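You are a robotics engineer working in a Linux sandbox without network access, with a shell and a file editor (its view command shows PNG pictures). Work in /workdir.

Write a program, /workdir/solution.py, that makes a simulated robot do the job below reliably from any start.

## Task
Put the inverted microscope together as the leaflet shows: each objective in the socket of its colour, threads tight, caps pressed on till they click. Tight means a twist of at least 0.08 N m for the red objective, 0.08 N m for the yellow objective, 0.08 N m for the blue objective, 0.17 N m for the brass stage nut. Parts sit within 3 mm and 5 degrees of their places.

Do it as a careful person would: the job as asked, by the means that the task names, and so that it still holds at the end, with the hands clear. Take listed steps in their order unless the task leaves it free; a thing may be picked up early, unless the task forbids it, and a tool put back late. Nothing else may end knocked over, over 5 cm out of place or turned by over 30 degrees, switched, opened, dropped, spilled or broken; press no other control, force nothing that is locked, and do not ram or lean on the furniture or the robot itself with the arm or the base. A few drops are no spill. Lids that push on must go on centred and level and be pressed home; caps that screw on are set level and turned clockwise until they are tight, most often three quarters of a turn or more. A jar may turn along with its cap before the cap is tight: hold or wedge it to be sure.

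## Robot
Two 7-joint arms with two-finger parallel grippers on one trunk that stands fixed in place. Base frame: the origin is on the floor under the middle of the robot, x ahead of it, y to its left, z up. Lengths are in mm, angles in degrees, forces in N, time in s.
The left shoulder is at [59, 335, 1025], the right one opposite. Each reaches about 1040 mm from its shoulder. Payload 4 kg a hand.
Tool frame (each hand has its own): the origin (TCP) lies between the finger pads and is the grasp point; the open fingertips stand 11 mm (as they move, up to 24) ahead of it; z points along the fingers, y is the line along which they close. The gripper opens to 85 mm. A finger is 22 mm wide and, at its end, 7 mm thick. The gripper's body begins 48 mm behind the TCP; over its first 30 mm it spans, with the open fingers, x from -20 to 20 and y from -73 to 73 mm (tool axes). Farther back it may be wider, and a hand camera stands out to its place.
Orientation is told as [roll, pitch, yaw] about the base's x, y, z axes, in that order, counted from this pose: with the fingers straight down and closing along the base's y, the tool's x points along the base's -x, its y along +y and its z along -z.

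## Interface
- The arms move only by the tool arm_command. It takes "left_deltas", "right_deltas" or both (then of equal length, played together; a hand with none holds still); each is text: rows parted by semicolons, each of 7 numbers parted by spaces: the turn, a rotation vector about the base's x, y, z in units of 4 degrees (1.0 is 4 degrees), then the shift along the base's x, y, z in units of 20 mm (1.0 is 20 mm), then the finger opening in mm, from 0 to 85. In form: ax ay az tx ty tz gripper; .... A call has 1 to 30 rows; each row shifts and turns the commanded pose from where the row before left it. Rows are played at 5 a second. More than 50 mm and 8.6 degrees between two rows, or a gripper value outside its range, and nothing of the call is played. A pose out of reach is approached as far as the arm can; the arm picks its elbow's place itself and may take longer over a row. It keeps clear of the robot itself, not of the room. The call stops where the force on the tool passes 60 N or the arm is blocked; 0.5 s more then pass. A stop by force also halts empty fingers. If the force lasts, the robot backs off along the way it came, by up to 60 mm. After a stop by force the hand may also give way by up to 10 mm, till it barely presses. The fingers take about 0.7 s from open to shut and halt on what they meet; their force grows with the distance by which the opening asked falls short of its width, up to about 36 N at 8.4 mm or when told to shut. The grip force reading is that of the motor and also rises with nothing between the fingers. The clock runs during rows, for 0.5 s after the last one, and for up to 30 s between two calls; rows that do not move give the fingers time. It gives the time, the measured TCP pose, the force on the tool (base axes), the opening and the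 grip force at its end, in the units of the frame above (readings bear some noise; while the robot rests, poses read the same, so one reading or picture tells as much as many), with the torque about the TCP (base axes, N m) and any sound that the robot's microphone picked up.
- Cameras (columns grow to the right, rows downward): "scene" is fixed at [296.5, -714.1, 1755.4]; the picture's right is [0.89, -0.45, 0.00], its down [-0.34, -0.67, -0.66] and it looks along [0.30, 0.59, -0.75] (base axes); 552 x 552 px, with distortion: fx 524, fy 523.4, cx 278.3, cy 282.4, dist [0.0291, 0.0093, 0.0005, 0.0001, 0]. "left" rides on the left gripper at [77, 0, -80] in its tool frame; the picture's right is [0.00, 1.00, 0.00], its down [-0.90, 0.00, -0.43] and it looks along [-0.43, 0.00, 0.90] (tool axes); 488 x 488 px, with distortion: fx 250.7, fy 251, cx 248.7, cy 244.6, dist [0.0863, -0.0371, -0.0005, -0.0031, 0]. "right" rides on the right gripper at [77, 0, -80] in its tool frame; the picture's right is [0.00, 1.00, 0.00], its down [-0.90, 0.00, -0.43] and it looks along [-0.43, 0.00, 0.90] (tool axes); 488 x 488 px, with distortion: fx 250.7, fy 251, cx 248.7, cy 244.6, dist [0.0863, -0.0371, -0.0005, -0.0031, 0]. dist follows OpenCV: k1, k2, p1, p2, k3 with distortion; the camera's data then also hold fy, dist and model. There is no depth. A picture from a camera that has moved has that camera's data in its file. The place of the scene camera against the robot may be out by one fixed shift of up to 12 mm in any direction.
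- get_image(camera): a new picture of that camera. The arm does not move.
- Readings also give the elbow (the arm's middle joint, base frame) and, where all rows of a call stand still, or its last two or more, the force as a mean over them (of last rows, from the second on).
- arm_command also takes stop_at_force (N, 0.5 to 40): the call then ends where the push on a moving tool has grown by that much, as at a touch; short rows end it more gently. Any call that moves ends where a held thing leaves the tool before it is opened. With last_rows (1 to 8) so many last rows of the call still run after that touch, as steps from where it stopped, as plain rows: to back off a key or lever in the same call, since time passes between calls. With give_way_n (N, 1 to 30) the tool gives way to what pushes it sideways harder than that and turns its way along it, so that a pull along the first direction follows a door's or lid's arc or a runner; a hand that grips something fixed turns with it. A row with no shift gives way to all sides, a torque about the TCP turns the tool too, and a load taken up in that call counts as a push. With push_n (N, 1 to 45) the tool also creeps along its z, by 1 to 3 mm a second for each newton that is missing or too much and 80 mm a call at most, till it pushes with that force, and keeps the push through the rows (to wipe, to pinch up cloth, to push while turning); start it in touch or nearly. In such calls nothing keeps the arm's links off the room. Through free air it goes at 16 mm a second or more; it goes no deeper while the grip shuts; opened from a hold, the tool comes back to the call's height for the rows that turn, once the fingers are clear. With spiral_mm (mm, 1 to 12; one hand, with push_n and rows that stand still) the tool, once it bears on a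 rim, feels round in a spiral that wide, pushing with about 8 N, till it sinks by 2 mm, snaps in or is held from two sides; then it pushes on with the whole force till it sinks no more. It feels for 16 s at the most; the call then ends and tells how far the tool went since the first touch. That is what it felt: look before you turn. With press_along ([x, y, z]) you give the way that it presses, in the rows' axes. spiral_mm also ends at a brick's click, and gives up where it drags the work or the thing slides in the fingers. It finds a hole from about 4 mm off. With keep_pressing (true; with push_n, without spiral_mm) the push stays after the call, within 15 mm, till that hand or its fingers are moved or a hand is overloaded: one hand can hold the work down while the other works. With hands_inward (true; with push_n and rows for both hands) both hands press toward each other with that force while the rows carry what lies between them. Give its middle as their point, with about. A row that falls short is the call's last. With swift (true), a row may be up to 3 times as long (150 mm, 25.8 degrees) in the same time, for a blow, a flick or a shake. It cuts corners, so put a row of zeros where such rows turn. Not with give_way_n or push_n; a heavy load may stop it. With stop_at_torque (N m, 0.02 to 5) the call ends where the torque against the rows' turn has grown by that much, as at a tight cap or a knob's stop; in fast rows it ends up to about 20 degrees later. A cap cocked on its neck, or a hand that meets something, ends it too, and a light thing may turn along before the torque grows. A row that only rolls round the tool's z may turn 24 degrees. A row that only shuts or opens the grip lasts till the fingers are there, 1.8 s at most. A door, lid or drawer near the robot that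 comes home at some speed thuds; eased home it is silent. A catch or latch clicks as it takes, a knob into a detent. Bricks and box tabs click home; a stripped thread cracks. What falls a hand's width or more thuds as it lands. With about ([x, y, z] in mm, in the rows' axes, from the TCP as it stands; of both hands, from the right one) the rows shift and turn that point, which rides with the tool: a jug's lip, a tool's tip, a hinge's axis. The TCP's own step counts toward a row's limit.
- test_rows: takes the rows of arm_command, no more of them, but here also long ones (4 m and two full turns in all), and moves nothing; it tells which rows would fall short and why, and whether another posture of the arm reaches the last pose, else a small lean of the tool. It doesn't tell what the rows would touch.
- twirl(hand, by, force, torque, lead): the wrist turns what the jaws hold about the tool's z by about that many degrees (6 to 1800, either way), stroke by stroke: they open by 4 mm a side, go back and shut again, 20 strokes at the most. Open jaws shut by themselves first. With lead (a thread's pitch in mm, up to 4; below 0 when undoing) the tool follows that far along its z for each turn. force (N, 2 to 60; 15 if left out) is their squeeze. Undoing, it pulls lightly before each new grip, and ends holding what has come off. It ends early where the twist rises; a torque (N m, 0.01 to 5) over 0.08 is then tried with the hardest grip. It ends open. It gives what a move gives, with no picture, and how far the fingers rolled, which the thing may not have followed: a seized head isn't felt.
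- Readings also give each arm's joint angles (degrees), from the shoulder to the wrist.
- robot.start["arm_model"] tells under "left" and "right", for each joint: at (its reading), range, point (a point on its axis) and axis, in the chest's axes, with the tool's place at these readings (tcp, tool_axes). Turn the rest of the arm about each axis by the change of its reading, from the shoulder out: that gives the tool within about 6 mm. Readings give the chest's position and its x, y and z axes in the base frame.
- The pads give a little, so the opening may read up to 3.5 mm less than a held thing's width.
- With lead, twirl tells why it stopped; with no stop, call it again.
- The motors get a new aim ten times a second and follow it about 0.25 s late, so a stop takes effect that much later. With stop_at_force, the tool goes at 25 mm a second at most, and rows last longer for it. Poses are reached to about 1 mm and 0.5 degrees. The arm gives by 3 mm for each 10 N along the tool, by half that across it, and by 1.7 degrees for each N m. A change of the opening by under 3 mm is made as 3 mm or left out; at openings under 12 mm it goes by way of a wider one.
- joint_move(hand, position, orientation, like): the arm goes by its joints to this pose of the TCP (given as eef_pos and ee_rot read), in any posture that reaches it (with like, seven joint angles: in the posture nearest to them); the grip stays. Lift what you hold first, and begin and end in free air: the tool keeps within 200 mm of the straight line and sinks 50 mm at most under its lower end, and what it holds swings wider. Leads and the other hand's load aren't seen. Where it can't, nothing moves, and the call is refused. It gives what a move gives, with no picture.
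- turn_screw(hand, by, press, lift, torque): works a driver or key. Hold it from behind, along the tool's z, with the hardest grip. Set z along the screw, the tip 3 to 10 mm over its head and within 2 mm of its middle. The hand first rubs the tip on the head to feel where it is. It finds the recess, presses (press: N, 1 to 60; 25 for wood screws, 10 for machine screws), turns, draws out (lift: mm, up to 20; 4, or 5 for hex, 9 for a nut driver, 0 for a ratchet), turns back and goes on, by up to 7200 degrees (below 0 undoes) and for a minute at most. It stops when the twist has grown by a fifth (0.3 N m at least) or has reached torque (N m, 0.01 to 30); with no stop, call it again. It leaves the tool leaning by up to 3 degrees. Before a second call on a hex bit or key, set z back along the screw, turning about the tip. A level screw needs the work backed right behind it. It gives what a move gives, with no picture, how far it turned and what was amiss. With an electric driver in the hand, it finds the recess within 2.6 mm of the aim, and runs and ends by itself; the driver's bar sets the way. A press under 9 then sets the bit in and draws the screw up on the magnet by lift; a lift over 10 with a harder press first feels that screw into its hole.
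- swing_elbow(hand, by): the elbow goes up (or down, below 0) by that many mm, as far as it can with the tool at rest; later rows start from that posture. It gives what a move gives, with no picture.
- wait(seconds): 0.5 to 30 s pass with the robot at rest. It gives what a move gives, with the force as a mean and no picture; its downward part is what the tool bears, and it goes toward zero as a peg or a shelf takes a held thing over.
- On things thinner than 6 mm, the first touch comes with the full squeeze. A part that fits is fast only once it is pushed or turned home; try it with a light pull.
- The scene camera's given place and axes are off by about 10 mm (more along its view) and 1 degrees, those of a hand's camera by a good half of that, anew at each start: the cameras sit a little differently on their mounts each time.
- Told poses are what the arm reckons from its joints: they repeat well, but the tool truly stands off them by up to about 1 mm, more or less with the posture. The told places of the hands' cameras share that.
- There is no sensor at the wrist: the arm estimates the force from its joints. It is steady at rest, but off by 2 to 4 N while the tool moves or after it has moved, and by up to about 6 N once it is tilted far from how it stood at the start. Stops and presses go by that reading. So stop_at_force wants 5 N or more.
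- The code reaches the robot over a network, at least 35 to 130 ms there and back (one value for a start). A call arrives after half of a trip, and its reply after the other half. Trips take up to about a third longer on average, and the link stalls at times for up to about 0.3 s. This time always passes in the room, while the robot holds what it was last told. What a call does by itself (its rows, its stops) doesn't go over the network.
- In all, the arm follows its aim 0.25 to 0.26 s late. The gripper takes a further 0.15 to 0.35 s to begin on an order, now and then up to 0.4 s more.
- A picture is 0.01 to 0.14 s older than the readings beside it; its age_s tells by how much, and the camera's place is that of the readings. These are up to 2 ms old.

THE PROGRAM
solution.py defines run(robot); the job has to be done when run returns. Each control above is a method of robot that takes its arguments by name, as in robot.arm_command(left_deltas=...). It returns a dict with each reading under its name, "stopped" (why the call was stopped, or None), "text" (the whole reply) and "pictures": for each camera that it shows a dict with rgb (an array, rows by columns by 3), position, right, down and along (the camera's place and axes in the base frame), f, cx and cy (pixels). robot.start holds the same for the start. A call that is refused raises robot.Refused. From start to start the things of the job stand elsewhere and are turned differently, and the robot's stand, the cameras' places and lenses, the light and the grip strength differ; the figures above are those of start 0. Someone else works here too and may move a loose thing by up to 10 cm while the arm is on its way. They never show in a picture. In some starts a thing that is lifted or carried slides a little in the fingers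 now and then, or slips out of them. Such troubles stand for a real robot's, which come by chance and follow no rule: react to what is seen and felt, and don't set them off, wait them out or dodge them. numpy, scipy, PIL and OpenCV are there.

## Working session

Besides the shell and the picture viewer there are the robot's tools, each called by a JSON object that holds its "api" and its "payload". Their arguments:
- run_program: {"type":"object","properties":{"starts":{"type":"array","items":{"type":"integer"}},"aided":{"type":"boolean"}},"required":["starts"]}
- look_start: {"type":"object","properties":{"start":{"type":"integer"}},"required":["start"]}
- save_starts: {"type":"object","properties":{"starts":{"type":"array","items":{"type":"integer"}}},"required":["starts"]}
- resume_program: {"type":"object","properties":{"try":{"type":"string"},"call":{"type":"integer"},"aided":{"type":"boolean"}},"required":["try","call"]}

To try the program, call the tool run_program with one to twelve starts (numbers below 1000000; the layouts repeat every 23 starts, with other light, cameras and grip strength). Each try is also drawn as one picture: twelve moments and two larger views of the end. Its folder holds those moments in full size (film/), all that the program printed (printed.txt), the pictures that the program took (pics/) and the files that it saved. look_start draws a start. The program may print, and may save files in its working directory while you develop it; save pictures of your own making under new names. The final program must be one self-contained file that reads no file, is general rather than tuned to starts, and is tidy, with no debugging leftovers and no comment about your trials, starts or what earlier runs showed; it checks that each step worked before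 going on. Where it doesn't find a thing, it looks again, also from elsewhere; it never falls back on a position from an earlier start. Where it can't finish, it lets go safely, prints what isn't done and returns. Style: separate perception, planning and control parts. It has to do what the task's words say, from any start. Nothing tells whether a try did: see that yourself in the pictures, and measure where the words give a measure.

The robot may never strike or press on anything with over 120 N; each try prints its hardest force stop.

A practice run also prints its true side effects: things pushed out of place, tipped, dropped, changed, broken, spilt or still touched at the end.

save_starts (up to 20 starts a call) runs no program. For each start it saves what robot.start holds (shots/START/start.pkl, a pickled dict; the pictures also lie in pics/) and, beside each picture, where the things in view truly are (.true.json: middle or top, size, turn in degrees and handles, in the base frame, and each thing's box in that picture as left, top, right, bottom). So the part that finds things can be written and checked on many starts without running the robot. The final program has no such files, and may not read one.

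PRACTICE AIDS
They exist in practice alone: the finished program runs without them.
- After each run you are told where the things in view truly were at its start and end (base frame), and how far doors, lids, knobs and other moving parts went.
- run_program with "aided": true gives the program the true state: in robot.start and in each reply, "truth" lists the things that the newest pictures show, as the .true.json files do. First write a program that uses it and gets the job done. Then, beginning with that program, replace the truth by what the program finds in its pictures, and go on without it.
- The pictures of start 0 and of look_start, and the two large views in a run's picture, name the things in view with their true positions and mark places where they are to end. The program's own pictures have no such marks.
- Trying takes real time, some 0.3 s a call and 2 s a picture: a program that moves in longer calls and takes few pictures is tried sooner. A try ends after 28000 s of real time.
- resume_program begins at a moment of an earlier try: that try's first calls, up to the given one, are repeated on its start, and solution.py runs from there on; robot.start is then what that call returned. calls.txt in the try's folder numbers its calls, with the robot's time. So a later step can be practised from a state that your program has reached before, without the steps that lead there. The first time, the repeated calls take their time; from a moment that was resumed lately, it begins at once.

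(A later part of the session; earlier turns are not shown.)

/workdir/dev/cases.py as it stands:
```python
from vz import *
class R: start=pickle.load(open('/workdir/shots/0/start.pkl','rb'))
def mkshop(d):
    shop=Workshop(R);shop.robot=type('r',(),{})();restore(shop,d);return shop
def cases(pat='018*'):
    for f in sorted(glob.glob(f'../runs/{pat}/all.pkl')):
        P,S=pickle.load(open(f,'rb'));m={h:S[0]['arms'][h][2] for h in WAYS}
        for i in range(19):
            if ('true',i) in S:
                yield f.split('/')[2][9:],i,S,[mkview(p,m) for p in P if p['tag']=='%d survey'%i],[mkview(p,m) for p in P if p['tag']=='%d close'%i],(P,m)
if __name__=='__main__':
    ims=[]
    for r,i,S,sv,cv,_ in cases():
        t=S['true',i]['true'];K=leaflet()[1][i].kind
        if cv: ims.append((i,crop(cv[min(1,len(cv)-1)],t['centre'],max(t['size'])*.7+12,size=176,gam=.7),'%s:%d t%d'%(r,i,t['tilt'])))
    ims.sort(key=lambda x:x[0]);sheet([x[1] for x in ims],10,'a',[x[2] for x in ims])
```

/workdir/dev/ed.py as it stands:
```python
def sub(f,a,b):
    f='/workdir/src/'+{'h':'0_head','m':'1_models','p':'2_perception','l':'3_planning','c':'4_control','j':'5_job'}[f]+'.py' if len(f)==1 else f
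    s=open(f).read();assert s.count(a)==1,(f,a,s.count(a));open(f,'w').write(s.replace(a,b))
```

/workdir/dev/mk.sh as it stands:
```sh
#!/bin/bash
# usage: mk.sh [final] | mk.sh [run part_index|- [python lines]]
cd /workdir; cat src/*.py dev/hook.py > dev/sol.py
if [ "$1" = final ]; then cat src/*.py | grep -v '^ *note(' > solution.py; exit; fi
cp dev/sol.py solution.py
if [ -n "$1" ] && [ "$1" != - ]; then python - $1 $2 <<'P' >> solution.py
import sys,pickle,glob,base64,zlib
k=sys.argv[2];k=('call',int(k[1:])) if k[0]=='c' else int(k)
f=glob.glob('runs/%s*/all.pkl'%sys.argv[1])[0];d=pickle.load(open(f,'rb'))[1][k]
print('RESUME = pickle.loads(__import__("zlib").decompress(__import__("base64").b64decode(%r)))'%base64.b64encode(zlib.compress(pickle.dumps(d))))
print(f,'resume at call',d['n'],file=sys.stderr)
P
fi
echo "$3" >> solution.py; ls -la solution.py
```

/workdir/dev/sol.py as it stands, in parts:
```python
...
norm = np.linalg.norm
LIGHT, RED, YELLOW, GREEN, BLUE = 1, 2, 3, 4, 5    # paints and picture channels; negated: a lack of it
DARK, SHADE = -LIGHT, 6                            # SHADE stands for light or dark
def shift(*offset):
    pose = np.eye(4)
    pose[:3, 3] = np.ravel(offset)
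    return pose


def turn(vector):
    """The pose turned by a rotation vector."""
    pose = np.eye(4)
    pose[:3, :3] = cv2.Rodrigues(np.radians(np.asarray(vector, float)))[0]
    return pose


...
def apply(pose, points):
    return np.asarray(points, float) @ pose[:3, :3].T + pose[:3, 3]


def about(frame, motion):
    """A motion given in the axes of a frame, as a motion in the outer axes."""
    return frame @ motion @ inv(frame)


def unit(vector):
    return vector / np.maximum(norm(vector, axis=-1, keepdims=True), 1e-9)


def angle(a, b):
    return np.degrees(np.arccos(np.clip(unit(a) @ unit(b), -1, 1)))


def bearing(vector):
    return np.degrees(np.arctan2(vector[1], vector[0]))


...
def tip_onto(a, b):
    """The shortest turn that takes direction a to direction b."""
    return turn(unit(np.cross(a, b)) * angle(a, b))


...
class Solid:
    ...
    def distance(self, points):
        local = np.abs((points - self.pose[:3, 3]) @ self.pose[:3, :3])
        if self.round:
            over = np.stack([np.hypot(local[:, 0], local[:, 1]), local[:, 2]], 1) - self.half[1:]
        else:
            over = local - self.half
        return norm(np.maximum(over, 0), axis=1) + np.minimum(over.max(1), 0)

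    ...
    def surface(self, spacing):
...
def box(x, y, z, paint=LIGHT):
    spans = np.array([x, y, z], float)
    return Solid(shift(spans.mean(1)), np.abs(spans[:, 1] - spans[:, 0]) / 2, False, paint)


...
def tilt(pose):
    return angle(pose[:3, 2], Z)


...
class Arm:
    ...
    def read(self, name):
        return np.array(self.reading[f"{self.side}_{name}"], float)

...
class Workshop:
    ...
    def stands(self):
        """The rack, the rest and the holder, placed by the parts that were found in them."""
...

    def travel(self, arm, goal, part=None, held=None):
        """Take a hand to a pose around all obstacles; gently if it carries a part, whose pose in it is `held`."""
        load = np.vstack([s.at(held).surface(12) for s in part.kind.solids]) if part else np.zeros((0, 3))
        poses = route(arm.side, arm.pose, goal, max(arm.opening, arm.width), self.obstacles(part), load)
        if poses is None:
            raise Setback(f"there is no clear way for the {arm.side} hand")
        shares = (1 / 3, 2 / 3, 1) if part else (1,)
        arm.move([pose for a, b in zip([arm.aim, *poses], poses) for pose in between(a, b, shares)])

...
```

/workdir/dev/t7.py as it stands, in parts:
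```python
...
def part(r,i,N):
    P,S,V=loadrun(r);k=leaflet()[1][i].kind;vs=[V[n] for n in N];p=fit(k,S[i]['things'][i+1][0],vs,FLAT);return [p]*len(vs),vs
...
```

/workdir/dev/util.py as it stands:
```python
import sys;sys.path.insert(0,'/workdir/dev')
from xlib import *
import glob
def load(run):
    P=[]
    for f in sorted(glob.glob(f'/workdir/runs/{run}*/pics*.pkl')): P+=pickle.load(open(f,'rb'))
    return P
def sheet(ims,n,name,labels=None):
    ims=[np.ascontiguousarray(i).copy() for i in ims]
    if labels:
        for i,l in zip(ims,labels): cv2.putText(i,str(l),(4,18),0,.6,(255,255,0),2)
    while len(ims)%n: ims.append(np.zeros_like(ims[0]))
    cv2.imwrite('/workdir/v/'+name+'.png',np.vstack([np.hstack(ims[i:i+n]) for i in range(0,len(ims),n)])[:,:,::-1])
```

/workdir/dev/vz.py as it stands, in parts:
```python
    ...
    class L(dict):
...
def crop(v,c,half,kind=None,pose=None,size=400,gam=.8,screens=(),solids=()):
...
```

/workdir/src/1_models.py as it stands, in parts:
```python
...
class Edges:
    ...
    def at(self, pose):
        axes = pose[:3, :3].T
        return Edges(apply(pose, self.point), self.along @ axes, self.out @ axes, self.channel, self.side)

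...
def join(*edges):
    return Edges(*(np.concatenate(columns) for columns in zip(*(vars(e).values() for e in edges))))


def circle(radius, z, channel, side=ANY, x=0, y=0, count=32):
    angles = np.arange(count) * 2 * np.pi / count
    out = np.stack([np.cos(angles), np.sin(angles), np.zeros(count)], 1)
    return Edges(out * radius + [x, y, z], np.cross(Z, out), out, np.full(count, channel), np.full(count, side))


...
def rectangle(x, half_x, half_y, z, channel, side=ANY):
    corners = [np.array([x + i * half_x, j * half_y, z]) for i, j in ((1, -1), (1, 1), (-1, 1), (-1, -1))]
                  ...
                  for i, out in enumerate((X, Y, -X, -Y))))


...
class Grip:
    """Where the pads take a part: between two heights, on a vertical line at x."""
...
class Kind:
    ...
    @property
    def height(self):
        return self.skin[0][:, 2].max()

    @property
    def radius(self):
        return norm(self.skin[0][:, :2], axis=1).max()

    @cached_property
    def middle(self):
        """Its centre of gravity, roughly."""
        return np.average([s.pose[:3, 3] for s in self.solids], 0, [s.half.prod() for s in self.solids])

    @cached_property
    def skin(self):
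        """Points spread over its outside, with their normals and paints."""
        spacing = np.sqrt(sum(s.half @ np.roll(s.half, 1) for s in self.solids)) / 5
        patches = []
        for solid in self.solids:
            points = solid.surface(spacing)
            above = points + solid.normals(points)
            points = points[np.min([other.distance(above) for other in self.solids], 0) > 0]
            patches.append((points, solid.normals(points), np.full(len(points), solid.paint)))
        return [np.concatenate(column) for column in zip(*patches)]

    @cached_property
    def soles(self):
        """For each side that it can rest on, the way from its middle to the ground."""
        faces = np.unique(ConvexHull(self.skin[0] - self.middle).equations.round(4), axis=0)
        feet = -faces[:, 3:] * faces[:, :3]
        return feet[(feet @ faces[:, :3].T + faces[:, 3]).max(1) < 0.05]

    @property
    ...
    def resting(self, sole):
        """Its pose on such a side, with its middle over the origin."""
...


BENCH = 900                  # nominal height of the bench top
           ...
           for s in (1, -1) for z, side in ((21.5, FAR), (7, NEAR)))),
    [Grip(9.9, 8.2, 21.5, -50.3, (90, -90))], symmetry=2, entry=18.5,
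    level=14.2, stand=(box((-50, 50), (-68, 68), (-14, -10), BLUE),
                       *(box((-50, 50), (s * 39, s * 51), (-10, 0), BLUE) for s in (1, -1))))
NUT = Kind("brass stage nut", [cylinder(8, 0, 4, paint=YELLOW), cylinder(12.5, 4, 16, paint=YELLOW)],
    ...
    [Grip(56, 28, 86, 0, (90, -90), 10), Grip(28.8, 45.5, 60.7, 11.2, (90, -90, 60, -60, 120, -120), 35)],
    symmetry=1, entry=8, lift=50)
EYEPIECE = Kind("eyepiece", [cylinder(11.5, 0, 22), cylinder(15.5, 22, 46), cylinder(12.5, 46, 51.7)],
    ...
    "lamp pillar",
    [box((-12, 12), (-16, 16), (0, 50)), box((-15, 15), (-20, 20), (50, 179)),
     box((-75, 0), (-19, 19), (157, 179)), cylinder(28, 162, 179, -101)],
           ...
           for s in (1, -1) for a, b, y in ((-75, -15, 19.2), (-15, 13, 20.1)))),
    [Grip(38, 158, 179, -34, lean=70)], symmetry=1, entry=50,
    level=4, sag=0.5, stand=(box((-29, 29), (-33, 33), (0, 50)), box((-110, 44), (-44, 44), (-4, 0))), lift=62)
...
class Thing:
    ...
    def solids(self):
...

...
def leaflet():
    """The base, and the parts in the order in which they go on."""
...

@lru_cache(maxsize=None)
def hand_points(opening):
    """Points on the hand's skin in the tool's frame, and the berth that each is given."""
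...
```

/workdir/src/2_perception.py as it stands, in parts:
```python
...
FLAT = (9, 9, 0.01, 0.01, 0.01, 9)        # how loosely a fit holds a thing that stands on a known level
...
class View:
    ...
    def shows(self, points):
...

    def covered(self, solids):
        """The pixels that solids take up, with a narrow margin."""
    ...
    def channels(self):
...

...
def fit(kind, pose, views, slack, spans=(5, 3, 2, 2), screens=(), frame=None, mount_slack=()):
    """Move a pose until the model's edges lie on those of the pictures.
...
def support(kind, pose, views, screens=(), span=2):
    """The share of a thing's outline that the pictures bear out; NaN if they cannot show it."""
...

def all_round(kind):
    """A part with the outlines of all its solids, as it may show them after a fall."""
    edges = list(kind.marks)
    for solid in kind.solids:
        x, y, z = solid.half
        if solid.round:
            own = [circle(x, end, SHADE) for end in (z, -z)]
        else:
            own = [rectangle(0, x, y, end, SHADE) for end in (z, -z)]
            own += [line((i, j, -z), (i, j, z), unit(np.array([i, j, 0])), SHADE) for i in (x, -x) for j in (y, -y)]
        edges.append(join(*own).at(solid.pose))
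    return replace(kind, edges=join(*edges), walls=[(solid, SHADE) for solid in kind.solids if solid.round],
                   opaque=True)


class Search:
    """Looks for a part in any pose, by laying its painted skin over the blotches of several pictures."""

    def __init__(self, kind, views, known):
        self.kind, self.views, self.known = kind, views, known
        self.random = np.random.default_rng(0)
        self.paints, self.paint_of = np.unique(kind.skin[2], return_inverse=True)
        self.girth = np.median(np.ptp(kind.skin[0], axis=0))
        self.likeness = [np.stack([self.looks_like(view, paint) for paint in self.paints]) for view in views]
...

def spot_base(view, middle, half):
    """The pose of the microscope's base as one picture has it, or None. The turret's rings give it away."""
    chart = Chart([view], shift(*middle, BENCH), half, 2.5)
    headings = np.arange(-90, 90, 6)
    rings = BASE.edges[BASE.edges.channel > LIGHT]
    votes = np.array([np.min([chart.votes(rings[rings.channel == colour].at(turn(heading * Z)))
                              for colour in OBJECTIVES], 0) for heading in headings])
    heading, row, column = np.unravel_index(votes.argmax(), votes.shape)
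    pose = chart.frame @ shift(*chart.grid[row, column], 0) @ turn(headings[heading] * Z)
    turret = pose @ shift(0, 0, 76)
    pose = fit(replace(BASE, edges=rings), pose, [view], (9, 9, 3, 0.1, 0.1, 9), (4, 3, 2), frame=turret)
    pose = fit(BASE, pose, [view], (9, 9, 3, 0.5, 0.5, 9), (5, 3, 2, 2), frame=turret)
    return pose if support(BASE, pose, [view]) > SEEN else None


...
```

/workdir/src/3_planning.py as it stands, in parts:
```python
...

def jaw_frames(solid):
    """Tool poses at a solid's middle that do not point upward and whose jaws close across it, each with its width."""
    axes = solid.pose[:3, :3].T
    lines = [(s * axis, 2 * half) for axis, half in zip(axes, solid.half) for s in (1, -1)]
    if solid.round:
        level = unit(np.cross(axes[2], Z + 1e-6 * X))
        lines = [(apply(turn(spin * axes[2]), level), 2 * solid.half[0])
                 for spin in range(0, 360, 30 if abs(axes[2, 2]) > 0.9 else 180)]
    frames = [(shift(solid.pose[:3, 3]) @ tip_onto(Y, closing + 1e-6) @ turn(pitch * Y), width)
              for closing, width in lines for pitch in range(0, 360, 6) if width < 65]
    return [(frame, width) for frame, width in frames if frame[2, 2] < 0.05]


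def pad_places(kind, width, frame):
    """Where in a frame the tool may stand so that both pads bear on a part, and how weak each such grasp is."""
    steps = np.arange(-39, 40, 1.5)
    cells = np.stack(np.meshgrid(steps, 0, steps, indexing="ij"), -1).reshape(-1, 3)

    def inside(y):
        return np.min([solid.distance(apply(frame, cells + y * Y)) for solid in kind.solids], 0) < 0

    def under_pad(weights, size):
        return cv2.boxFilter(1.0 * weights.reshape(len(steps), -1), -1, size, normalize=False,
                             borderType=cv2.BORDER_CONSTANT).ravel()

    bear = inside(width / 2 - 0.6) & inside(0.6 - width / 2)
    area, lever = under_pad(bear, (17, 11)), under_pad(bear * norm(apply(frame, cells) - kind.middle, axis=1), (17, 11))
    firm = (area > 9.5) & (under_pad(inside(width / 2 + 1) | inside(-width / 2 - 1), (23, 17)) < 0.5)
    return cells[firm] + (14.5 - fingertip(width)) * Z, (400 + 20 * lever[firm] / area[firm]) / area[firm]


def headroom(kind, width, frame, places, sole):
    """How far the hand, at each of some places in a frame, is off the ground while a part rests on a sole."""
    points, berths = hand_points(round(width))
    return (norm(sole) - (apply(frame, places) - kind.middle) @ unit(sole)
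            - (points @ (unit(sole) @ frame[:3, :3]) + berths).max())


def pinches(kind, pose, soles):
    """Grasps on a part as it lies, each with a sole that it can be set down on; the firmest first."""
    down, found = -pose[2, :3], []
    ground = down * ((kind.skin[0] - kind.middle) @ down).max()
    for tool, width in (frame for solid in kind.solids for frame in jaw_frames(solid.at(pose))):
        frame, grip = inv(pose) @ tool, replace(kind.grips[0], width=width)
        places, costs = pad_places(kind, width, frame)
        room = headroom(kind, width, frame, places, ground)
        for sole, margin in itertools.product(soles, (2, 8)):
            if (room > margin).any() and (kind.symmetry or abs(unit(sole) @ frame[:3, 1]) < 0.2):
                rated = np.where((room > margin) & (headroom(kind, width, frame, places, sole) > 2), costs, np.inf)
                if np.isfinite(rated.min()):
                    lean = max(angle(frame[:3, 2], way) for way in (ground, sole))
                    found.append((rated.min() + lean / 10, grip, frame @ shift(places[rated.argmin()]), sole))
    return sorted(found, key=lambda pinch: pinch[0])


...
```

```bash
cd /workdir/dev && pkill -f r1.py; python - <<'E'
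from ed import sub
s=open('../src/3_planning.py').read()
a=s.index('def jaw_frames(solid)');b=s.index('def pad_places')
s=s[:a]+s[b:]
s=s.replace('''def headroom(kind''','''@lru_cache(maxsize=1)
def jaw_frames(kind):
    """All tool axes whose jaws close across a solid of a part, as (width, frame, places in it, their weakness)."""
    found = []
    for solid in kind.solids:
        lines = [(tip_onto(Y, s * axis + 1e-6), 2 * half) for axis, half in zip(np.eye(3), solid.half) for s in (1, -1)]
        if solid.round:
            lines = [(turn(spin * Z), 2 * solid.half[0]) for spin in range(0, 360, 30)]
        for (axes, width), pitch in itertools.product(lines, range(0, 360, 6)):
            frame = solid.pose @ axes @ turn(pitch * Y)
            if width < 65:
                found.append((width, frame, *pad_places(kind, width, frame)))
    return [entry for entry in found if len(entry[2])]


def headroom(kind''')
a=s.index('    for tool, width in (frame for');b=s.index('    return sorted(found, key=lambda pinch')
s=s[:a]+'''    for width, frame, places, costs in jaw_frames(kind):
        room = headroom(kind, width, frame, places, ground)
        for sole in soles if room.max() > 2 else ():
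            free = headroom(kind, width, frame, places, sole) > 2
            slant = max(angle(frame[:3, 2], way) / 10 + 12 * abs(frame[:3, 1] @ unit(way)) for way in (ground, sole))
            for best in {np.where(free & (room > margin), costs, np.inf).argmin() for margin in (2, 8)}:
                if free[best] and room[best] > 2:
                    found.append((costs[best] + slant, replace(kind.grips[0], width=width), frame @ shift(places[best]), sole))
'''+s[b:]
open('../src/3_planning.py','w').write(s)
sub('m','''        return feet[(feet @ faces[:, :3].T + faces[:, 3]).max(1) < 0.05]
''','''        feet = feet[(feet @ faces[:, :3].T + faces[:, 3]).max(1) < 0.05]
        if not self.symmetry:
            feet = [np.array([s * norm(foot[:2]), 0, foot[2]]) for foot in feet for s in (1, -1)]
        return [foot for i, foot in enumerate(feet) if all(angle(foot, other) > 8 for other in feet[:i])]
''')
E
./mk.sh >/dev/null; export OMP_NUM_THREADS=1 OPENBLAS_NUM_THREADS=1; (timeout 1500 python r1.py 1 5 5 16 17 18 9 2 18 18 0 8 15 4 > o1.txt 2>&1 & ) ; python - <<'E'
from ed import sub
s=open('../src/2_perception.py').read()
a=s.index('class Search:');b=s.index('def spot_base')
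s=s[:a]+'''def settled(kind, pose):
    """A pose tipped onto the side that the part all but rests on; None if it must be propped up."""
    sole = min(kind.soles, key=lambda sole: angle(sole, -pose[2, :3]))
    if angle(sole, -pose[2, :3]) > 7:
        return None
    middle = apply(pose, kind.middle)
    above = middle[2] - norm(sole) - BENCH
    return shift(0, 0, -above * (above < 2.5)) @ about(shift(middle), tip_onto(pose[:3, :3] @ sole, -Z)) @ pose


class Search:
    """Looks for a part in any pose, by laying its painted skin over the blotches of several pictures."""

    def __init__(self, kind, views, known):
        self.kind, self.views, self.known = kind, views, known
        self.random = np.random.default_rng(0)
        self.paints, self.paint_of = np.unique(kind.skin[2], return_inverse=True)
        self.girth = np.median(np.ptp(kind.skin[0], axis=0))
        self.likeness = [np.stack([self.looks_like(view, paint) for paint in self.paints]) for view in views]

    def scale(self, view):
        """Pixels for each mm on the bench."""
        return view.focal[0] / (view.pose[2, 3] - BENCH)

    def looks_like(self, view, paint):
        """From 1 to -1, whether each pixel has a paint; neither where it is hidden or a known thing explains it."""
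        light = view.channels()[LIGHT]
        hues = {hue: np.clip(7.5 * view.channels()[hue] / light - 3, -1, 1) for hue in (RED, YELLOW, GREEN, BLUE)}
        if paint in hues:
            likeness = hues[paint]
        else:
            patch = np.ones((int(1.6 * self.girth * self.scale(view)),) * 2, np.uint8)
            ground = cv2.morphologyEx(cv2.GaussianBlur(light, (0, 0), 3), cv2.MORPH_OPEN, patch)
            likeness = np.clip(10 * np.log(light / ground) - 3, -1, 1) * int(paint)
            likeness = np.minimum(likeness, -np.max([*hues.values()], 0))
        explained = view.covered([solid for solid in self.known if solid.paint == paint])
        return np.minimum(likeness, ~explained) * view.free

    def seeds(self, points, count):
        """Those of some points at which the pictures agree on most of the part's main paint."""
        main, total, shown = np.bincount(self.paint_of, 1 + (self.kind.skin[2] > LIGHT)).argmax(), 0, 1
        thickness = max(np.median(solid.half) for solid in self.kind.solids)
        for view, likeness in zip(self.views, self.likeness):
            cells = view.cells(points)
            total = total + cv2.GaussianBlur(likeness[main], (0, 0), thickness * self.scale(view) / 2)[cells] * view.free[cells]
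            shown = shown + view.free[cells]
        total /= shown
        for _ in range(count):
            seed = points[total.argmax()]
            total[norm(points[:, :2] - seed[:2], axis=1) < self.girth] = -np.inf
            yield seed

    def overlap(self, middles, turns):
        """For each of many poses, how well the skin that faces the cameras lies on its paints."""
        points, normals = ((vectors @ turns.as_matrix().transpose(0, 2, 1)).reshape(-1, 3)
                           for vectors in (self.kind.skin[0] - self.kind.middle, self.kind.skin[1]))
        points += np.repeat(middles, len(self.paint_of), axis=0)
        paints, agreed, weights = np.tile(self.paint_of, len(middles)), 0, 0.05
        for view, likeness in zip(self.views, self.likeness):
            if view.shows(middles).any():
                cells = view.cells(points)
                facing = np.clip((unit(view.pose[:3, 3] - points) * normals).sum(1) + 0.1, 0, 0.5)
                agreed = agreed + facing * likeness[(paints, *cells)]
                weights = weights + facing * (0.3 + 0.7 * view.free[cells])
        agreed, weights, heights = (np.broadcast_to(a, len(points)).reshape(len(middles), -1)
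                                    for a in (agreed, weights, points[:, 2]))
        return agreed.sum(1) / weights.sum(1) - np.maximum(BENCH - 2 - heights.min(1), 0) / 30

    def climb(self, middles, turns, count):
        """The poses that overlap best of many, each then bettered by ever smaller random steps."""
        kept = np.argsort(-self.overlap(middles, turns))[:count]
        for step in np.geomspace(0.2, 0.02, 12):
            kept = np.repeat(kept, 16)
            steps = self.random.normal(0, step, (len(kept), 6)) * (np.arange(len(kept)) % 16 > 0)[:, None]
            middles = middles[kept] + steps[:, :3] * self.girth / 3
            turns = Rotation.from_rotvec(steps[:, 3:]) * turns[kept]
            kept = np.arange(count) * 16 + self.overlap(middles, turns).reshape(count, 16).argmax(1)
        return [shift(middles[i]) @ turn(turns[i].as_rotvec(degrees=True)) @ shift(-self.kind.middle) for i in kept]

    def guesses(self, seed, count):
        """Likely poses near a seed: some turned any way, and some that start from each side it can rest on."""
        middles = seed + self.random.normal(0, self.girth / 6, (1500, 3))
        yield from self.climb(middles, Rotation.random(len(middles), self.random), count)
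        for sole in self.kind.soles if count > 5 else ():
            headings = Rotation.from_rotvec(self.random.uniform(0, 2 * np.pi, (500, 1)) * Z)
            middles[:250, 2] = BENCH + norm(sole)
            yield from self.climb(middles[:500], headings * Rotation.from_matrix(self.kind.resting(sole)[:3, :3]), 2)

    def merit(self, pose):
        """How well paints and outlines together bear out a pose; at most 1."""
        overlap = self.overlap(apply(pose, [self.kind.middle]), Rotation.from_matrix([pose[:3, :3]]))[0]
        return (overlap + np.nan_to_num(support(all_round(self.kind), pose, self.views, self.known))) / 2

    def best(self, seed, count):
        """The likeliest pose near a seed, as (merit, pose). One in which the part can rest is favoured."""
        model, middle, rated = all_round(self.kind), shift(self.kind.middle), []
        for pose in self.guesses(seed, count):
            pose = fit(model, pose, self.views, (3, 3, 3, 9, 9, 9), (5, 3, 2, 2), frame=pose @ middle)
            pose = pose if model.symmetry else pose @ turn(bearing(pose[2]) * Z)
            rated.append((self.merit(pose) - 0.04, pose))
            pose = settled(self.kind, pose)
            if pose is not None:
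                pose = fit(model, pose, self.views, FLAT, (2, 2), frame=shift((pose @ middle)[:3, 3]))
                rated.append((self.merit(pose), pose))
        return max(rated, key=lambda r: r[0])


'''+s[b:]
s=s.replace('def all_round(kind):','@lru_cache(maxsize=None)\ndef all_round(kind):')
open('../src/2_perception.py','w').write(s)
sub('m','''    [Grip(9.9, 8.2, 21.5, -50.3, (90, -90))], symmetry=2, entry=18.5,
''','''    [Grip(9.9, 8.2, 21.5, -50.3, (90, -90))], symmetry=2, entry=18.5,
    marks=tuple(circle(r, z, SHADE, y=y, count=int(r) + 8) for z in (0, 7) for r, y in ((19.85, 0), (3.5, 70), (3.5, -70))),
''')
sub('m',"    symmetry=1, entry=8, lift=50)","    marks=(rectangle(0, 15.3, 25.3, 0, DARK),), symmetry=1, entry=8, lift=50)")
sub('m',"lean=70)], symmetry=1, entry=50,","lean=70)], marks=tuple(circle(17.15, z, DARK, x=-101) for z in (162, 179)),\n    symmetry=1, entry=50,")
sub('m',"box((-12, 12), (-16, 16), (0, 50))","box((-12, 12), (-16, 16), (0, 50), DARK)")
sub('j','''    def travel(self''','''    def perches(self, part):
        """A cloud of the points at which the middle of a fallen part may be: just off the bench or other things."""
        axes = np.arange(-300, 270, 6), np.arange(-620, 620, 6), np.arange(8, 190, 9)
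        points = apply(self.base.pose, np.stack(np.meshgrid(*axes), -1).reshape(-1, 3))
        room = points[:, 2] - BENCH
        for solid in self.solids(part) + self.stands():
            room = np.minimum(room, solid.distance(points))
        return points[(room > 3) & (room < max(norm(part.kind.soles, axis=1)) + 5)]

    def travel(self''')
E
./mk.sh >/dev/null; cat > f1.py <<'E'
from cases import *
ims=[];L=[]
pat=sys.argv[1];only=[int(a) for a in sys.argv[2:]]
for r,i,S,sv,cv,_ in cases(pat):
    if only and i not in only or not cv: continue
    d=S['true',i];t=d['true'];d.setdefault('homes',[x[0] for x in S[0]['things'][1:]]);shop=mkshop(d);p=shop.parts[i];K=p.kind;p.pose=None
    known=shop.solids()+shop.stands()+shop.fixtures[1:2];t0=time.time()
    s=Search(K,sv,known);c=[s.best(x,3) for x in s.seeds(shop.perches(p),4)];t1=time.time()
    mid=(K.skin[0].max(0)+K.skin[0].min(0))/2;err=lambda pose:norm(apply(pose,mid)-t['centre'])
    o=' '.join('%.2f@%d'%(x[0],err(x[1])) for x in c)
    b=min(c,key=lambda x:err(x[1]))
    m,pose=Search(K,cv if len(cv)>2 else cv+sv,known).best(apply(b[1],K.middle) if err(b[1])<25 else np.array(t['centre']),10)
    print(r,i,o,'| close %.2f err %.1f tilt %d/%d'%(m,err(pose),round(angle(pose[:3,2],Z)),t['tilt']),'%.0f+%.0fs'%(t1-t0,time.time()-t1),flush=True)
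    ims.append(crop(cv[1%len(cv)],t['centre'],max(t['size'])*.7+8,all_round(K),pose,size=200));L.append('%s:%d'%(r,i))
sheet(ims,8,'a',L)
E
timeout 570 python f1.py '018*'; cat o1.txt
```

```text
1 0 0.52@76 0.47@88 0.44@171 0.44@196 | close 0.57 err 3.5 tilt 90/180 5+5s
1 1 0.21@292 0.39@5 0.00@786 0.00@774 | close 0.47 err 1.2 tilt 92/92 6+7s
1 2 0.40@4 0.00@787 0.00@775 0.00@770 | close 0.45 err 0.6 tilt 91/91 4+4s
1 3 0.46@5 0.00@890 0.00@878 0.00@874 | close 0.52 err 0.9 tilt 91/91 5+4s
1 4 0.35@343 0.53@2 0.34@268 0.33@396 | close 0.62 err 0.8 tilt 9/10 7+6s
15 1 0.24@287 0.41@6 0.00@1074 0.00@1063 | close 0.50 err 1.0 tilt 92/92 10+7s
15 2 0.39@7 0.00@832 0.00@816 0.00@809 | close 0.47 err 1.2 tilt 91/91 6+7s
15 3 0.57@2 0.00@1038 0.00@1024 0.00@1020 | close 0.54 err 1.3 tilt 91/91 7+5s
15 4 0.34@301 0.36@231 0.34@333 0.25@47 | close 0.43 err 14.0 tilt 180/9 7+14s
16 0 0.48@211 0.45@209 0.48@212 0.50@335 | close 0.57 err 23.8 tilt 46/180 5+2s
16 1 0.25@211 0.41@3 0.00@907 0.00@896 | close 0.48 err 1.4 tilt 75/75 11+3s
16 2 0.00@877 0.00@878 0.00@867 0.00@862 | close 0.35 err 0.9 tilt 0/0 4+4s
16 3 0.48@1 0.00@901 0.00@892 0.00@889 | close 0.48 err 0.7 tilt 110/112 7+5s
16 4 0.42@332 0.64@0 0.31@380 0.28@29 | close 0.66 err 14.3 tilt 180/1 7+7s
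16 9 0.25@196 0.23@91 0.20@290 0.19@332 | close 0.57 err 1.0 tilt 159/159 8+15s
16 10 0.62@17 0.19@204 0.19@200 0.06@253 | close 0.65 err 0.8 tilt 90/90 4+3s
16 13 0.81@373 0.55@308 0.35@599 0.39@778 | close 0.80 err 0.6 tilt 90/90 5+3s
16 15 0.38@408 0.39@299 0.34@248 0.44@497 | close 0.34 err 84.9 tilt 90/58 10+18s
8 0 0.47@132 0.45@142 0.47@237 0.49@192 | close 0.77 err 1.8 tilt 90/180 7+5s
8 1 0.24@207 0.27@6 0.00@896 0.00@886 | close 0.40 err 1.0 tilt 92/95 10+6s
8 2 0.38@6 0.00@918 0.00@905 0.00@898 | close 0.47 err 1.3 tilt 91/91 5+6s
8 3 0.61@3 0.00@1027 0.00@1014 0.00@1008 | close 0.60 err 0.8 tilt 91/91 9+8s
8 4 0.37@316 0.30@41 0.26@402 0.35@252 | close 0.63 err 14.3 tilt 180/1 8+15s
7 5 stage nut 90 l w25 c24 -24>66 t0 7s
7 5 stage nut 180 l w25 c44 -18>72 t90 | l w25 c24 -24>66 t0 17s
7 5 stage nut 90 l w25 c24 -24>66 t0 8s
7 5 stage nut 180 l w25 c18 0>0 t180 | l w25 c44 -18>72 t90 | l w25 c24 -24>66 t0 14s
14 16 condenser 78 r w50 c14 -24>54 t0 18s
14 16 condenser 180 r w34 c14 -42>60 t78 | r w50 c13 36>-42 t0 20s
7 17 en filter 90 r w32 c38 -18>72 t0 3s
7 17 en filter 180 r w32 c29 -42>48 t90 | r w32 c30 -24>66 t0 16s
6 18 amp house 90 l w50 c10 48>-42 t0 2s
6 18 amp house 180 r w50 c10 -42>48 t90 | r w50 c11 -36>54 t0 12s
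19 9 ular head 90 r w30 c38 -9>16 t162 | r w56 c11 23>-66 t90 | r w30 c25 -66>18 t0 44s
19 9 ular head 162 l w56 c11 -17>72 t90 | l w30 c29 -26>30 t0 15s
3 2 objective 91 l w23 c19 11>11 t91 | l w23 c16 -25>66 t0 35s
3 2 objective 180 l w23 c15 -18>71 t91 | l w23 c16 -25>66 t0 17s
4 18 amp house 90 r w50 c8 -18>-18 t90 | r w50 c10 48>-42 t0 6s
4 18 amp house 180 r w50 c10 -42>48 t90 | r w50 c11 -36>54 t0 10s
10 18 amp house 90 l w50 c10 48>-42 t0 1s
10 18 amp house 180 l w50 c10 -42>48 t90 | r w50 c13 -18>72 t0 19s
7 0 t stopper 90 NONE 6s
7 0 t stopper 180 l w22 c13 0>0 t180 | l w22 c37 -24>66 t90 | l w22 c21 -24>66 t0 16s
3 8 ture dish 90 l w36 c23 0>0 t90 | l w36 c27 -30>60 t0 13s
3 8 ture dish 180 l w36 c17 12>12 t180 | l w36 c26 48>-42 t90 | l w36 c26 48>-42 t0 12s
```

```bash
cd /workdir/dev; cat > f3.py <<'E'
from cases import *
ims=[];L=[]
for a in sys.argv[1:]:
  pat,only=a.split(':')
  for r,i,S,sv,cv,_ in cases(pat):
    if i!=int(only): continue
    d=S['true',i];t=d['true'];d.setdefault('homes',[x[0] for x in S[0]['things'][1:]]);shop=mkshop(d);p=shop.parts[i];K=p.kind;p.pose=None
    known=shop.solids()+shop.stands()+shop.fixtures[1:2]
    s=Search(K,cv if len(cv)>2 else cv+sv,known);R=[];m=s.merit
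    def mer(pose):
        v=m(pose);R.append((round(float(v),2),round(float(support(all_round(K),pose,s.views,known)),2),round(tilt(pose))));return v
    s.merit=mer;_,pose=s.best(np.array(t['centre']),10);print(a,len(cv),sorted(set(R))[::-1][:9])
    for k in (0,1):
        v=s.views[k];ims.append(crop(v,t['centre'],max(t['size'])*.7+8,all_round(K),pose,size=300))
        v.p=dict(rgb=np.repeat((s.likeness[k][list(s.paints).index(LIGHT) if LIGHT in s.paints else 0]*127+128).astype('uint8')[...,None],3,2));ims.append(crop(v,t['centre'],max(t['size'])*.7+8,size=300))
sheet(ims,4,'a')
E
python f3.py 018_start16:4 018_start8:4 018_start16:15; tail -2 o1.txt
```

```text
018_start16:4 4 [(0.66, 0.75, 180), (0.65, 0.74, 179), (0.64, 0.8, 0), (0.63, 0.79, 1), (0.63, 0.78, 1), (0.63, 0.78, 0), (0.63, 0.7, 180), (0.42, 0.33, 26), (0.41, 0.31, 20)]
018_start8:4 4 [(0.63, 0.81, 180), (0.41, 0.44, 177), (0.4, 0.37, 180), (0.38, 0.4, 2), (0.38, 0.39, 0), (0.37, 0.38, 176), (0.36, 0.28, 20), (0.34, 0.38, 175), (0.34, 0.33, 180)]
018_start16:15 4 [(0.36, 0.11, 88), (0.34, 0.07, 90), (0.31, 0.09, 97), (0.31, 0.05, 143), (0.31, 0.04, 126), (0.3, 0.08, 90), (0.3, 0.07, 94), (0.29, 0.05, 56), (0.29, 0.04, 57)]
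3 4 age plate 90 NONE 3s
3 4 age plate 180 NONE 0s
```

View /workdir/v/a.png

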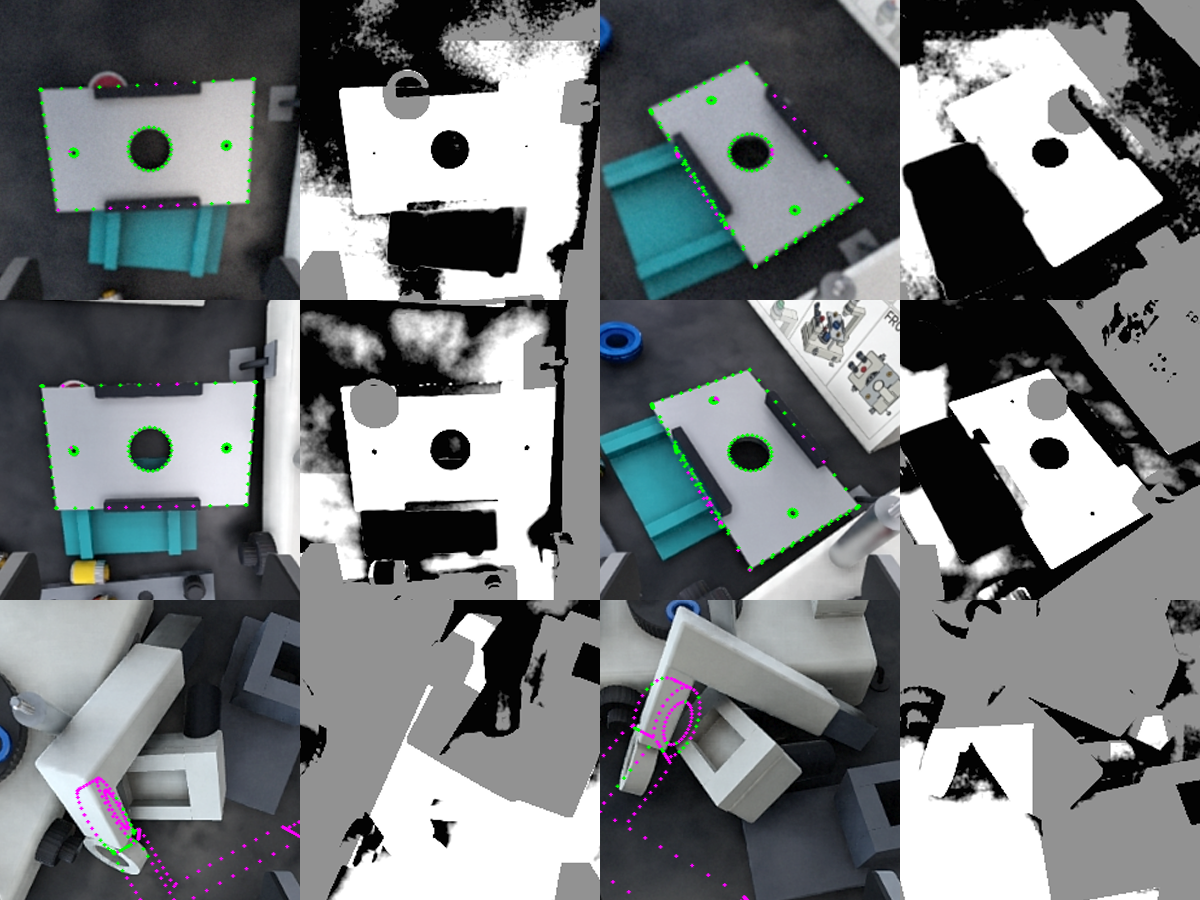

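```bash
cd /workdir/dev && python - <<'E'
from ed import sub
s=open('../src/1_models.py').read()
a=s.index('    @cached_property\n    def skin');b=s.index('    @cached_property\n    def soles')
s=s[:a]+'''    @cached_property
    def hull(self):
        """Points all over its solids, their corners included."""
        return np.vstack([solid.surface(max(solid.half) / 4) for solid in self.solids])

    @cached_property
    def skin(self):
        """Points scattered over its outside, with their normals and paints."""
        sizes, patches = np.array([np.sqrt(s.half @ np.roll(s.half, 1)) for s in self.solids]), []
        for solid, share in zip(self.solids, sizes / sizes.sum()):
            points = np.random.default_rng(0).choice(solid.surface(1.5), int(360 * share))
            above = points + solid.normals(points)
            points = points[np.min([other.distance(above) for other in self.solids], 0) > 0]
            patches.append((points, solid.normals(points), np.full(len(points), solid.paint)))
        return [np.concatenate(column) for column in zip(*patches)]

'''+s[b:]
s=s.replace('self.skin[0]','self.hull');open('../src/1_models.py','w').write(s)
for f in ('3_planning','5_job'):
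    s=open(f'../src/{f}.py').read().replace('kind.skin[0]','kind.hull');open(f'../src/{f}.py','w').write(s)
sub('j',"np.vstack([s.at(held).surface(12) for s in part.kind.solids])","apply(held, part.kind.hull)")
sub('p',"np.ptp(kind.skin[0]","np.ptp(kind.hull")
sub('p','''            likeness = np.clip(10 * np.log(light / ground)''','''            ground = np.maximum(ground, np.quantile(light[view.free > 0], 0.35))
            likeness = np.clip(10 * np.log(light / ground)''')
sub('p',"self.random.normal(0, self.girth / 6, (1500, 3))","self.random.normal(0, self.random.uniform(0, self.girth / 4, (1500, 1)), (1500, 3))")
sub('p',"[:3, :3]), 2)","[:3, :3]), 3)")
E
./mk.sh >/dev/null;export OMP_NUM_THREADS=1 OPENBLAS_NUM_THREADS=1; python f1.py '018*' 1 2 3 >o1.txt & python f1.py '018*' 4 9 10 13; wait; cat o1.txt;  python - <<'E'
from vz import *
print([(K.name[-6:],sorted(set(round(angle(s,-Z)) for s in K.soles))) for K in dict.fromkeys(p.kind for p in leaflet()[1])])
E
```

```text
1 4 0.25@334 0.23@28 0.27@441 0.34@291 | close 0.70 err 0.9 tilt 9/10 9+11s
15 4 0.29@286 0.31@13 0.21@331 0.28@419 | close 0.75 err 0.8 tilt 9/9 11+15s
16 4 0.30@306 0.24@34 0.28@387 0.46@9 | close 0.74 err 0.7 tilt 0/1 12+9s
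16 9 0.26@210 0.20@124 0.24@168 0.25@281 | close 0.59 err 1.6 tilt 159/159 6+20s
16 10 0.61@12 0.29@203 0.23@204 0.06@262 | close 0.63 err 0.7 tilt 90/90 5+4s
16 13 0.78@372 0.29@306 0.53@601 0.39@776 | close 0.69 err 0.6 tilt 90/90 4+3s
8 4 0.27@298 0.26@10 0.18@449 0.31@37 | close 0.74 err 0.4 tilt 0/1 7+10s
1 1 0.15@291 0.45@4 -0.04@780 0.00@781 | close 0.47 err 1.1 tilt 92/92 6+11s
1 2 0.28@7 0.00@785 0.00@782 0.00@775 | close 0.39 err 1.8 tilt 91/91 6+7s
1 3 0.38@4 0.00@888 0.00@871 0.00@881 | close 0.49 err 0.9 tilt 91/91 10+4s
15 1 0.21@286 0.44@1 -0.04@1069 0.00@1069 | close 0.48 err 0.9 tilt 92/92 5+5s
15 2 0.37@7 0.00@828 0.00@822 0.00@814 | close 0.47 err 0.8 tilt 91/91 8+10s
15 3 0.45@8 0.00@1035 0.00@1016 0.00@1026 | close 0.48 err 1.2 tilt 91/91 7+4s
16 1 0.09@212 0.32@3 -0.04@901 0.00@904 | close 0.36 err 1.6 tilt 75/75 7+8s
16 2 0.00@892 0.00@877 0.00@874 0.00@867 | close 0.29 err 2.3 tilt 0/0 7+10s
16 3 0.45@1 0.00@900 0.00@885 0.00@895 | close 0.45 err 0.6 tilt 110/112 6+5s
8 1 0.16@199 0.20@3 -0.04@891 0.00@893 | close 0.36 err 1.1 tilt 92/95 5+7s
8 2 0.39@6 0.00@916 0.00@911 0.00@903 | close 0.41 err 1.2 tilt 91/91 5+5s
8 3 0.44@7 0.00@1025 0.00@1007 0.00@1015 | close 0.59 err 0.7 tilt 91/91 5+4s
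[('topper', [0, 46, 90, 180]), ('ective', [0, 42, 92, 180]), ('ective', [0, 91, 180]), ('ective', [0, 91, 180]), (' plate', [0, 90, 180]), ('ge nut', [0, 42, 90, 180]), ('h ring', [0, 90, 180]), ('e dish', [0, 90, 180]), ('r head', [0, 64, 90, 118, 140, 161]), ('epiece', [0, 90, 180]), ('ed cap', [0, 90, 180]), ('eyecup', [0, 90, 180]), ('pillar', [54, 55, 90, 180]), ('denser', [0, 78, 180]), ('filter', [0, 90, 180]), (' house', [0, 90, 180])]
```

```bash
cd /workdir/dev && python - <<'E'
from ed import sub
sub('p','''        else:
            patch = np.ones''','''        elif list(self.paints) == [DARK]:
            ground = cv2.medianBlur(light.astype(np.uint8), 2 * int(1.5 * self.girth * self.scale(view)) + 1)
            likeness = np.clip(8 * np.log(ground / cv2.GaussianBlur(light, (0, 0), 1)), -1, 1)
            likeness = np.minimum(likeness, np.clip(4 - 3 * light / np.quantile(light, 0.35), -1, 1))
        else:
            patch = np.ones''')
sub('p',"/ light - 3, -1, 1) for hue","/ light - 2.4, -1, 1) for hue")
sub('p','''    def seeds(self, points, count):
        """Those of some points at which the pictures agree on most of the part's main paint."""
        main, total, shown = np.bincount(self.paint_of, 1 + (self.kind.skin[2] > LIGHT)).argmax(), 0, 1''','''    def seeds(self, points, near, count):
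        """Those of some points, rather near a given one, at which the pictures agree on the part's main paint."""
        main, total, shown = np.bincount(self.paint_of, np.clip(self.kind.skin[2], 0.1, 2) ** 2).argmax(), -1, 1''')
sub('p',"        total /= shown\n","        total = total / shown - norm((points - near)[:, :2], axis=1) / 700\n")
sub('/workdir/dev/f1.py',"s.seeds(shop.perches(p),4)","s.seeds(shop.perches(p),p.home[:3,3],4)")
sub('/workdir/dev/f1.py',"s.best(x,3)","s.best(x,6)")
E
./mk.sh >/dev/null;export OMP_NUM_THREADS=1 OPENBLAS_NUM_THREADS=1; python f1.py '018*' 2 4 9 >o1.txt; python f1.py '018*' 0; cat o1.txt; python f3.py 018_start1:0 018_start16:0 018_start8:0
```

```text
1 0 0.47@97 0.45@22 0.35@209 0.44@311 | close 0.39 err 21.7 tilt 117/180 20+6s
16 0 0.56@12 0.40@49 0.50@150 0.52@178 | close 0.51 err 22.2 tilt 90/180 21+4s
8 0 0.55@21 0.46@197 0.48@225 0.42@63 | close 0.54 err 20.4 tilt 180/180 25+9s
1 2 0.42@0 0.36@5 0.36@5 -0.00@291 | close 0.44 err 1.1 tilt 91/91 19+6s
1 4 0.63@1 0.44@313 0.63@1 0.33@269 | close 0.68 err 0.8 tilt 9/10 32+9s
15 2 0.50@0 0.29@9 0.03@224 0.04@247 | close 0.52 err 0.8 tilt 91/91 20+14s
15 4 0.69@0 0.36@258 0.51@12 0.39@259 | close 0.71 err 0.8 tilt 9/9 42+13s
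16 2 0.24@4 0.05@126 0.01@186 0.19@282 | close 0.29 err 1.0 tilt 0/0 25+5s
16 4 0.68@1 0.32@308 0.37@18 0.41@264 | close 0.73 err 0.6 tilt 0/1 33+8s
16 9 0.36@72 0.33@312 0.33@244 0.28@238 | close 0.59 err 1.6 tilt 159/159 47+17s
8 2 0.37@6 0.03@115 0.03@164 0.08@20 | close 0.43 err 1.2 tilt 91/91 22+7s
8 4 0.70@0 0.33@306 0.39@25 0.36@238 | close 0.73 err 0.4 tilt 0/1 40+12s
018_start1:0 2 [(0.5, 0.7, 2), (0.49, 0.68, 6), (0.47, 0.58, 0), (0.46, 0.58, 0), (0.46, 0.55, 18), (0.46, 0.47, 88), (0.46, 0.46, 88), (0.45, 0.45, 89), (0.44, 0.43, 90)]
018_start16:0 3 [(0.53, 0.3, 147), (0.51, 0.33, 102), (0.5, 0.2, 166), (0.49, 0.26, 72), (0.48, 0.38, 92), (0.48, 0.33, 90), (0.48, 0.28, 139), (0.48, 0.26, 107), (0.48, 0.24, 96)]
018_start8:0 1 [(0.62, 0.67, 90), (0.62, 0.66, 94), (0.61, 0.63, 80), (0.59, 0.82, 24), (0.59, 0.6, 90), (0.59, 0.6, 87), (0.59, 0.42, 101), (0.57, 0.36, 109), (0.57, 0.35, 116)]
```

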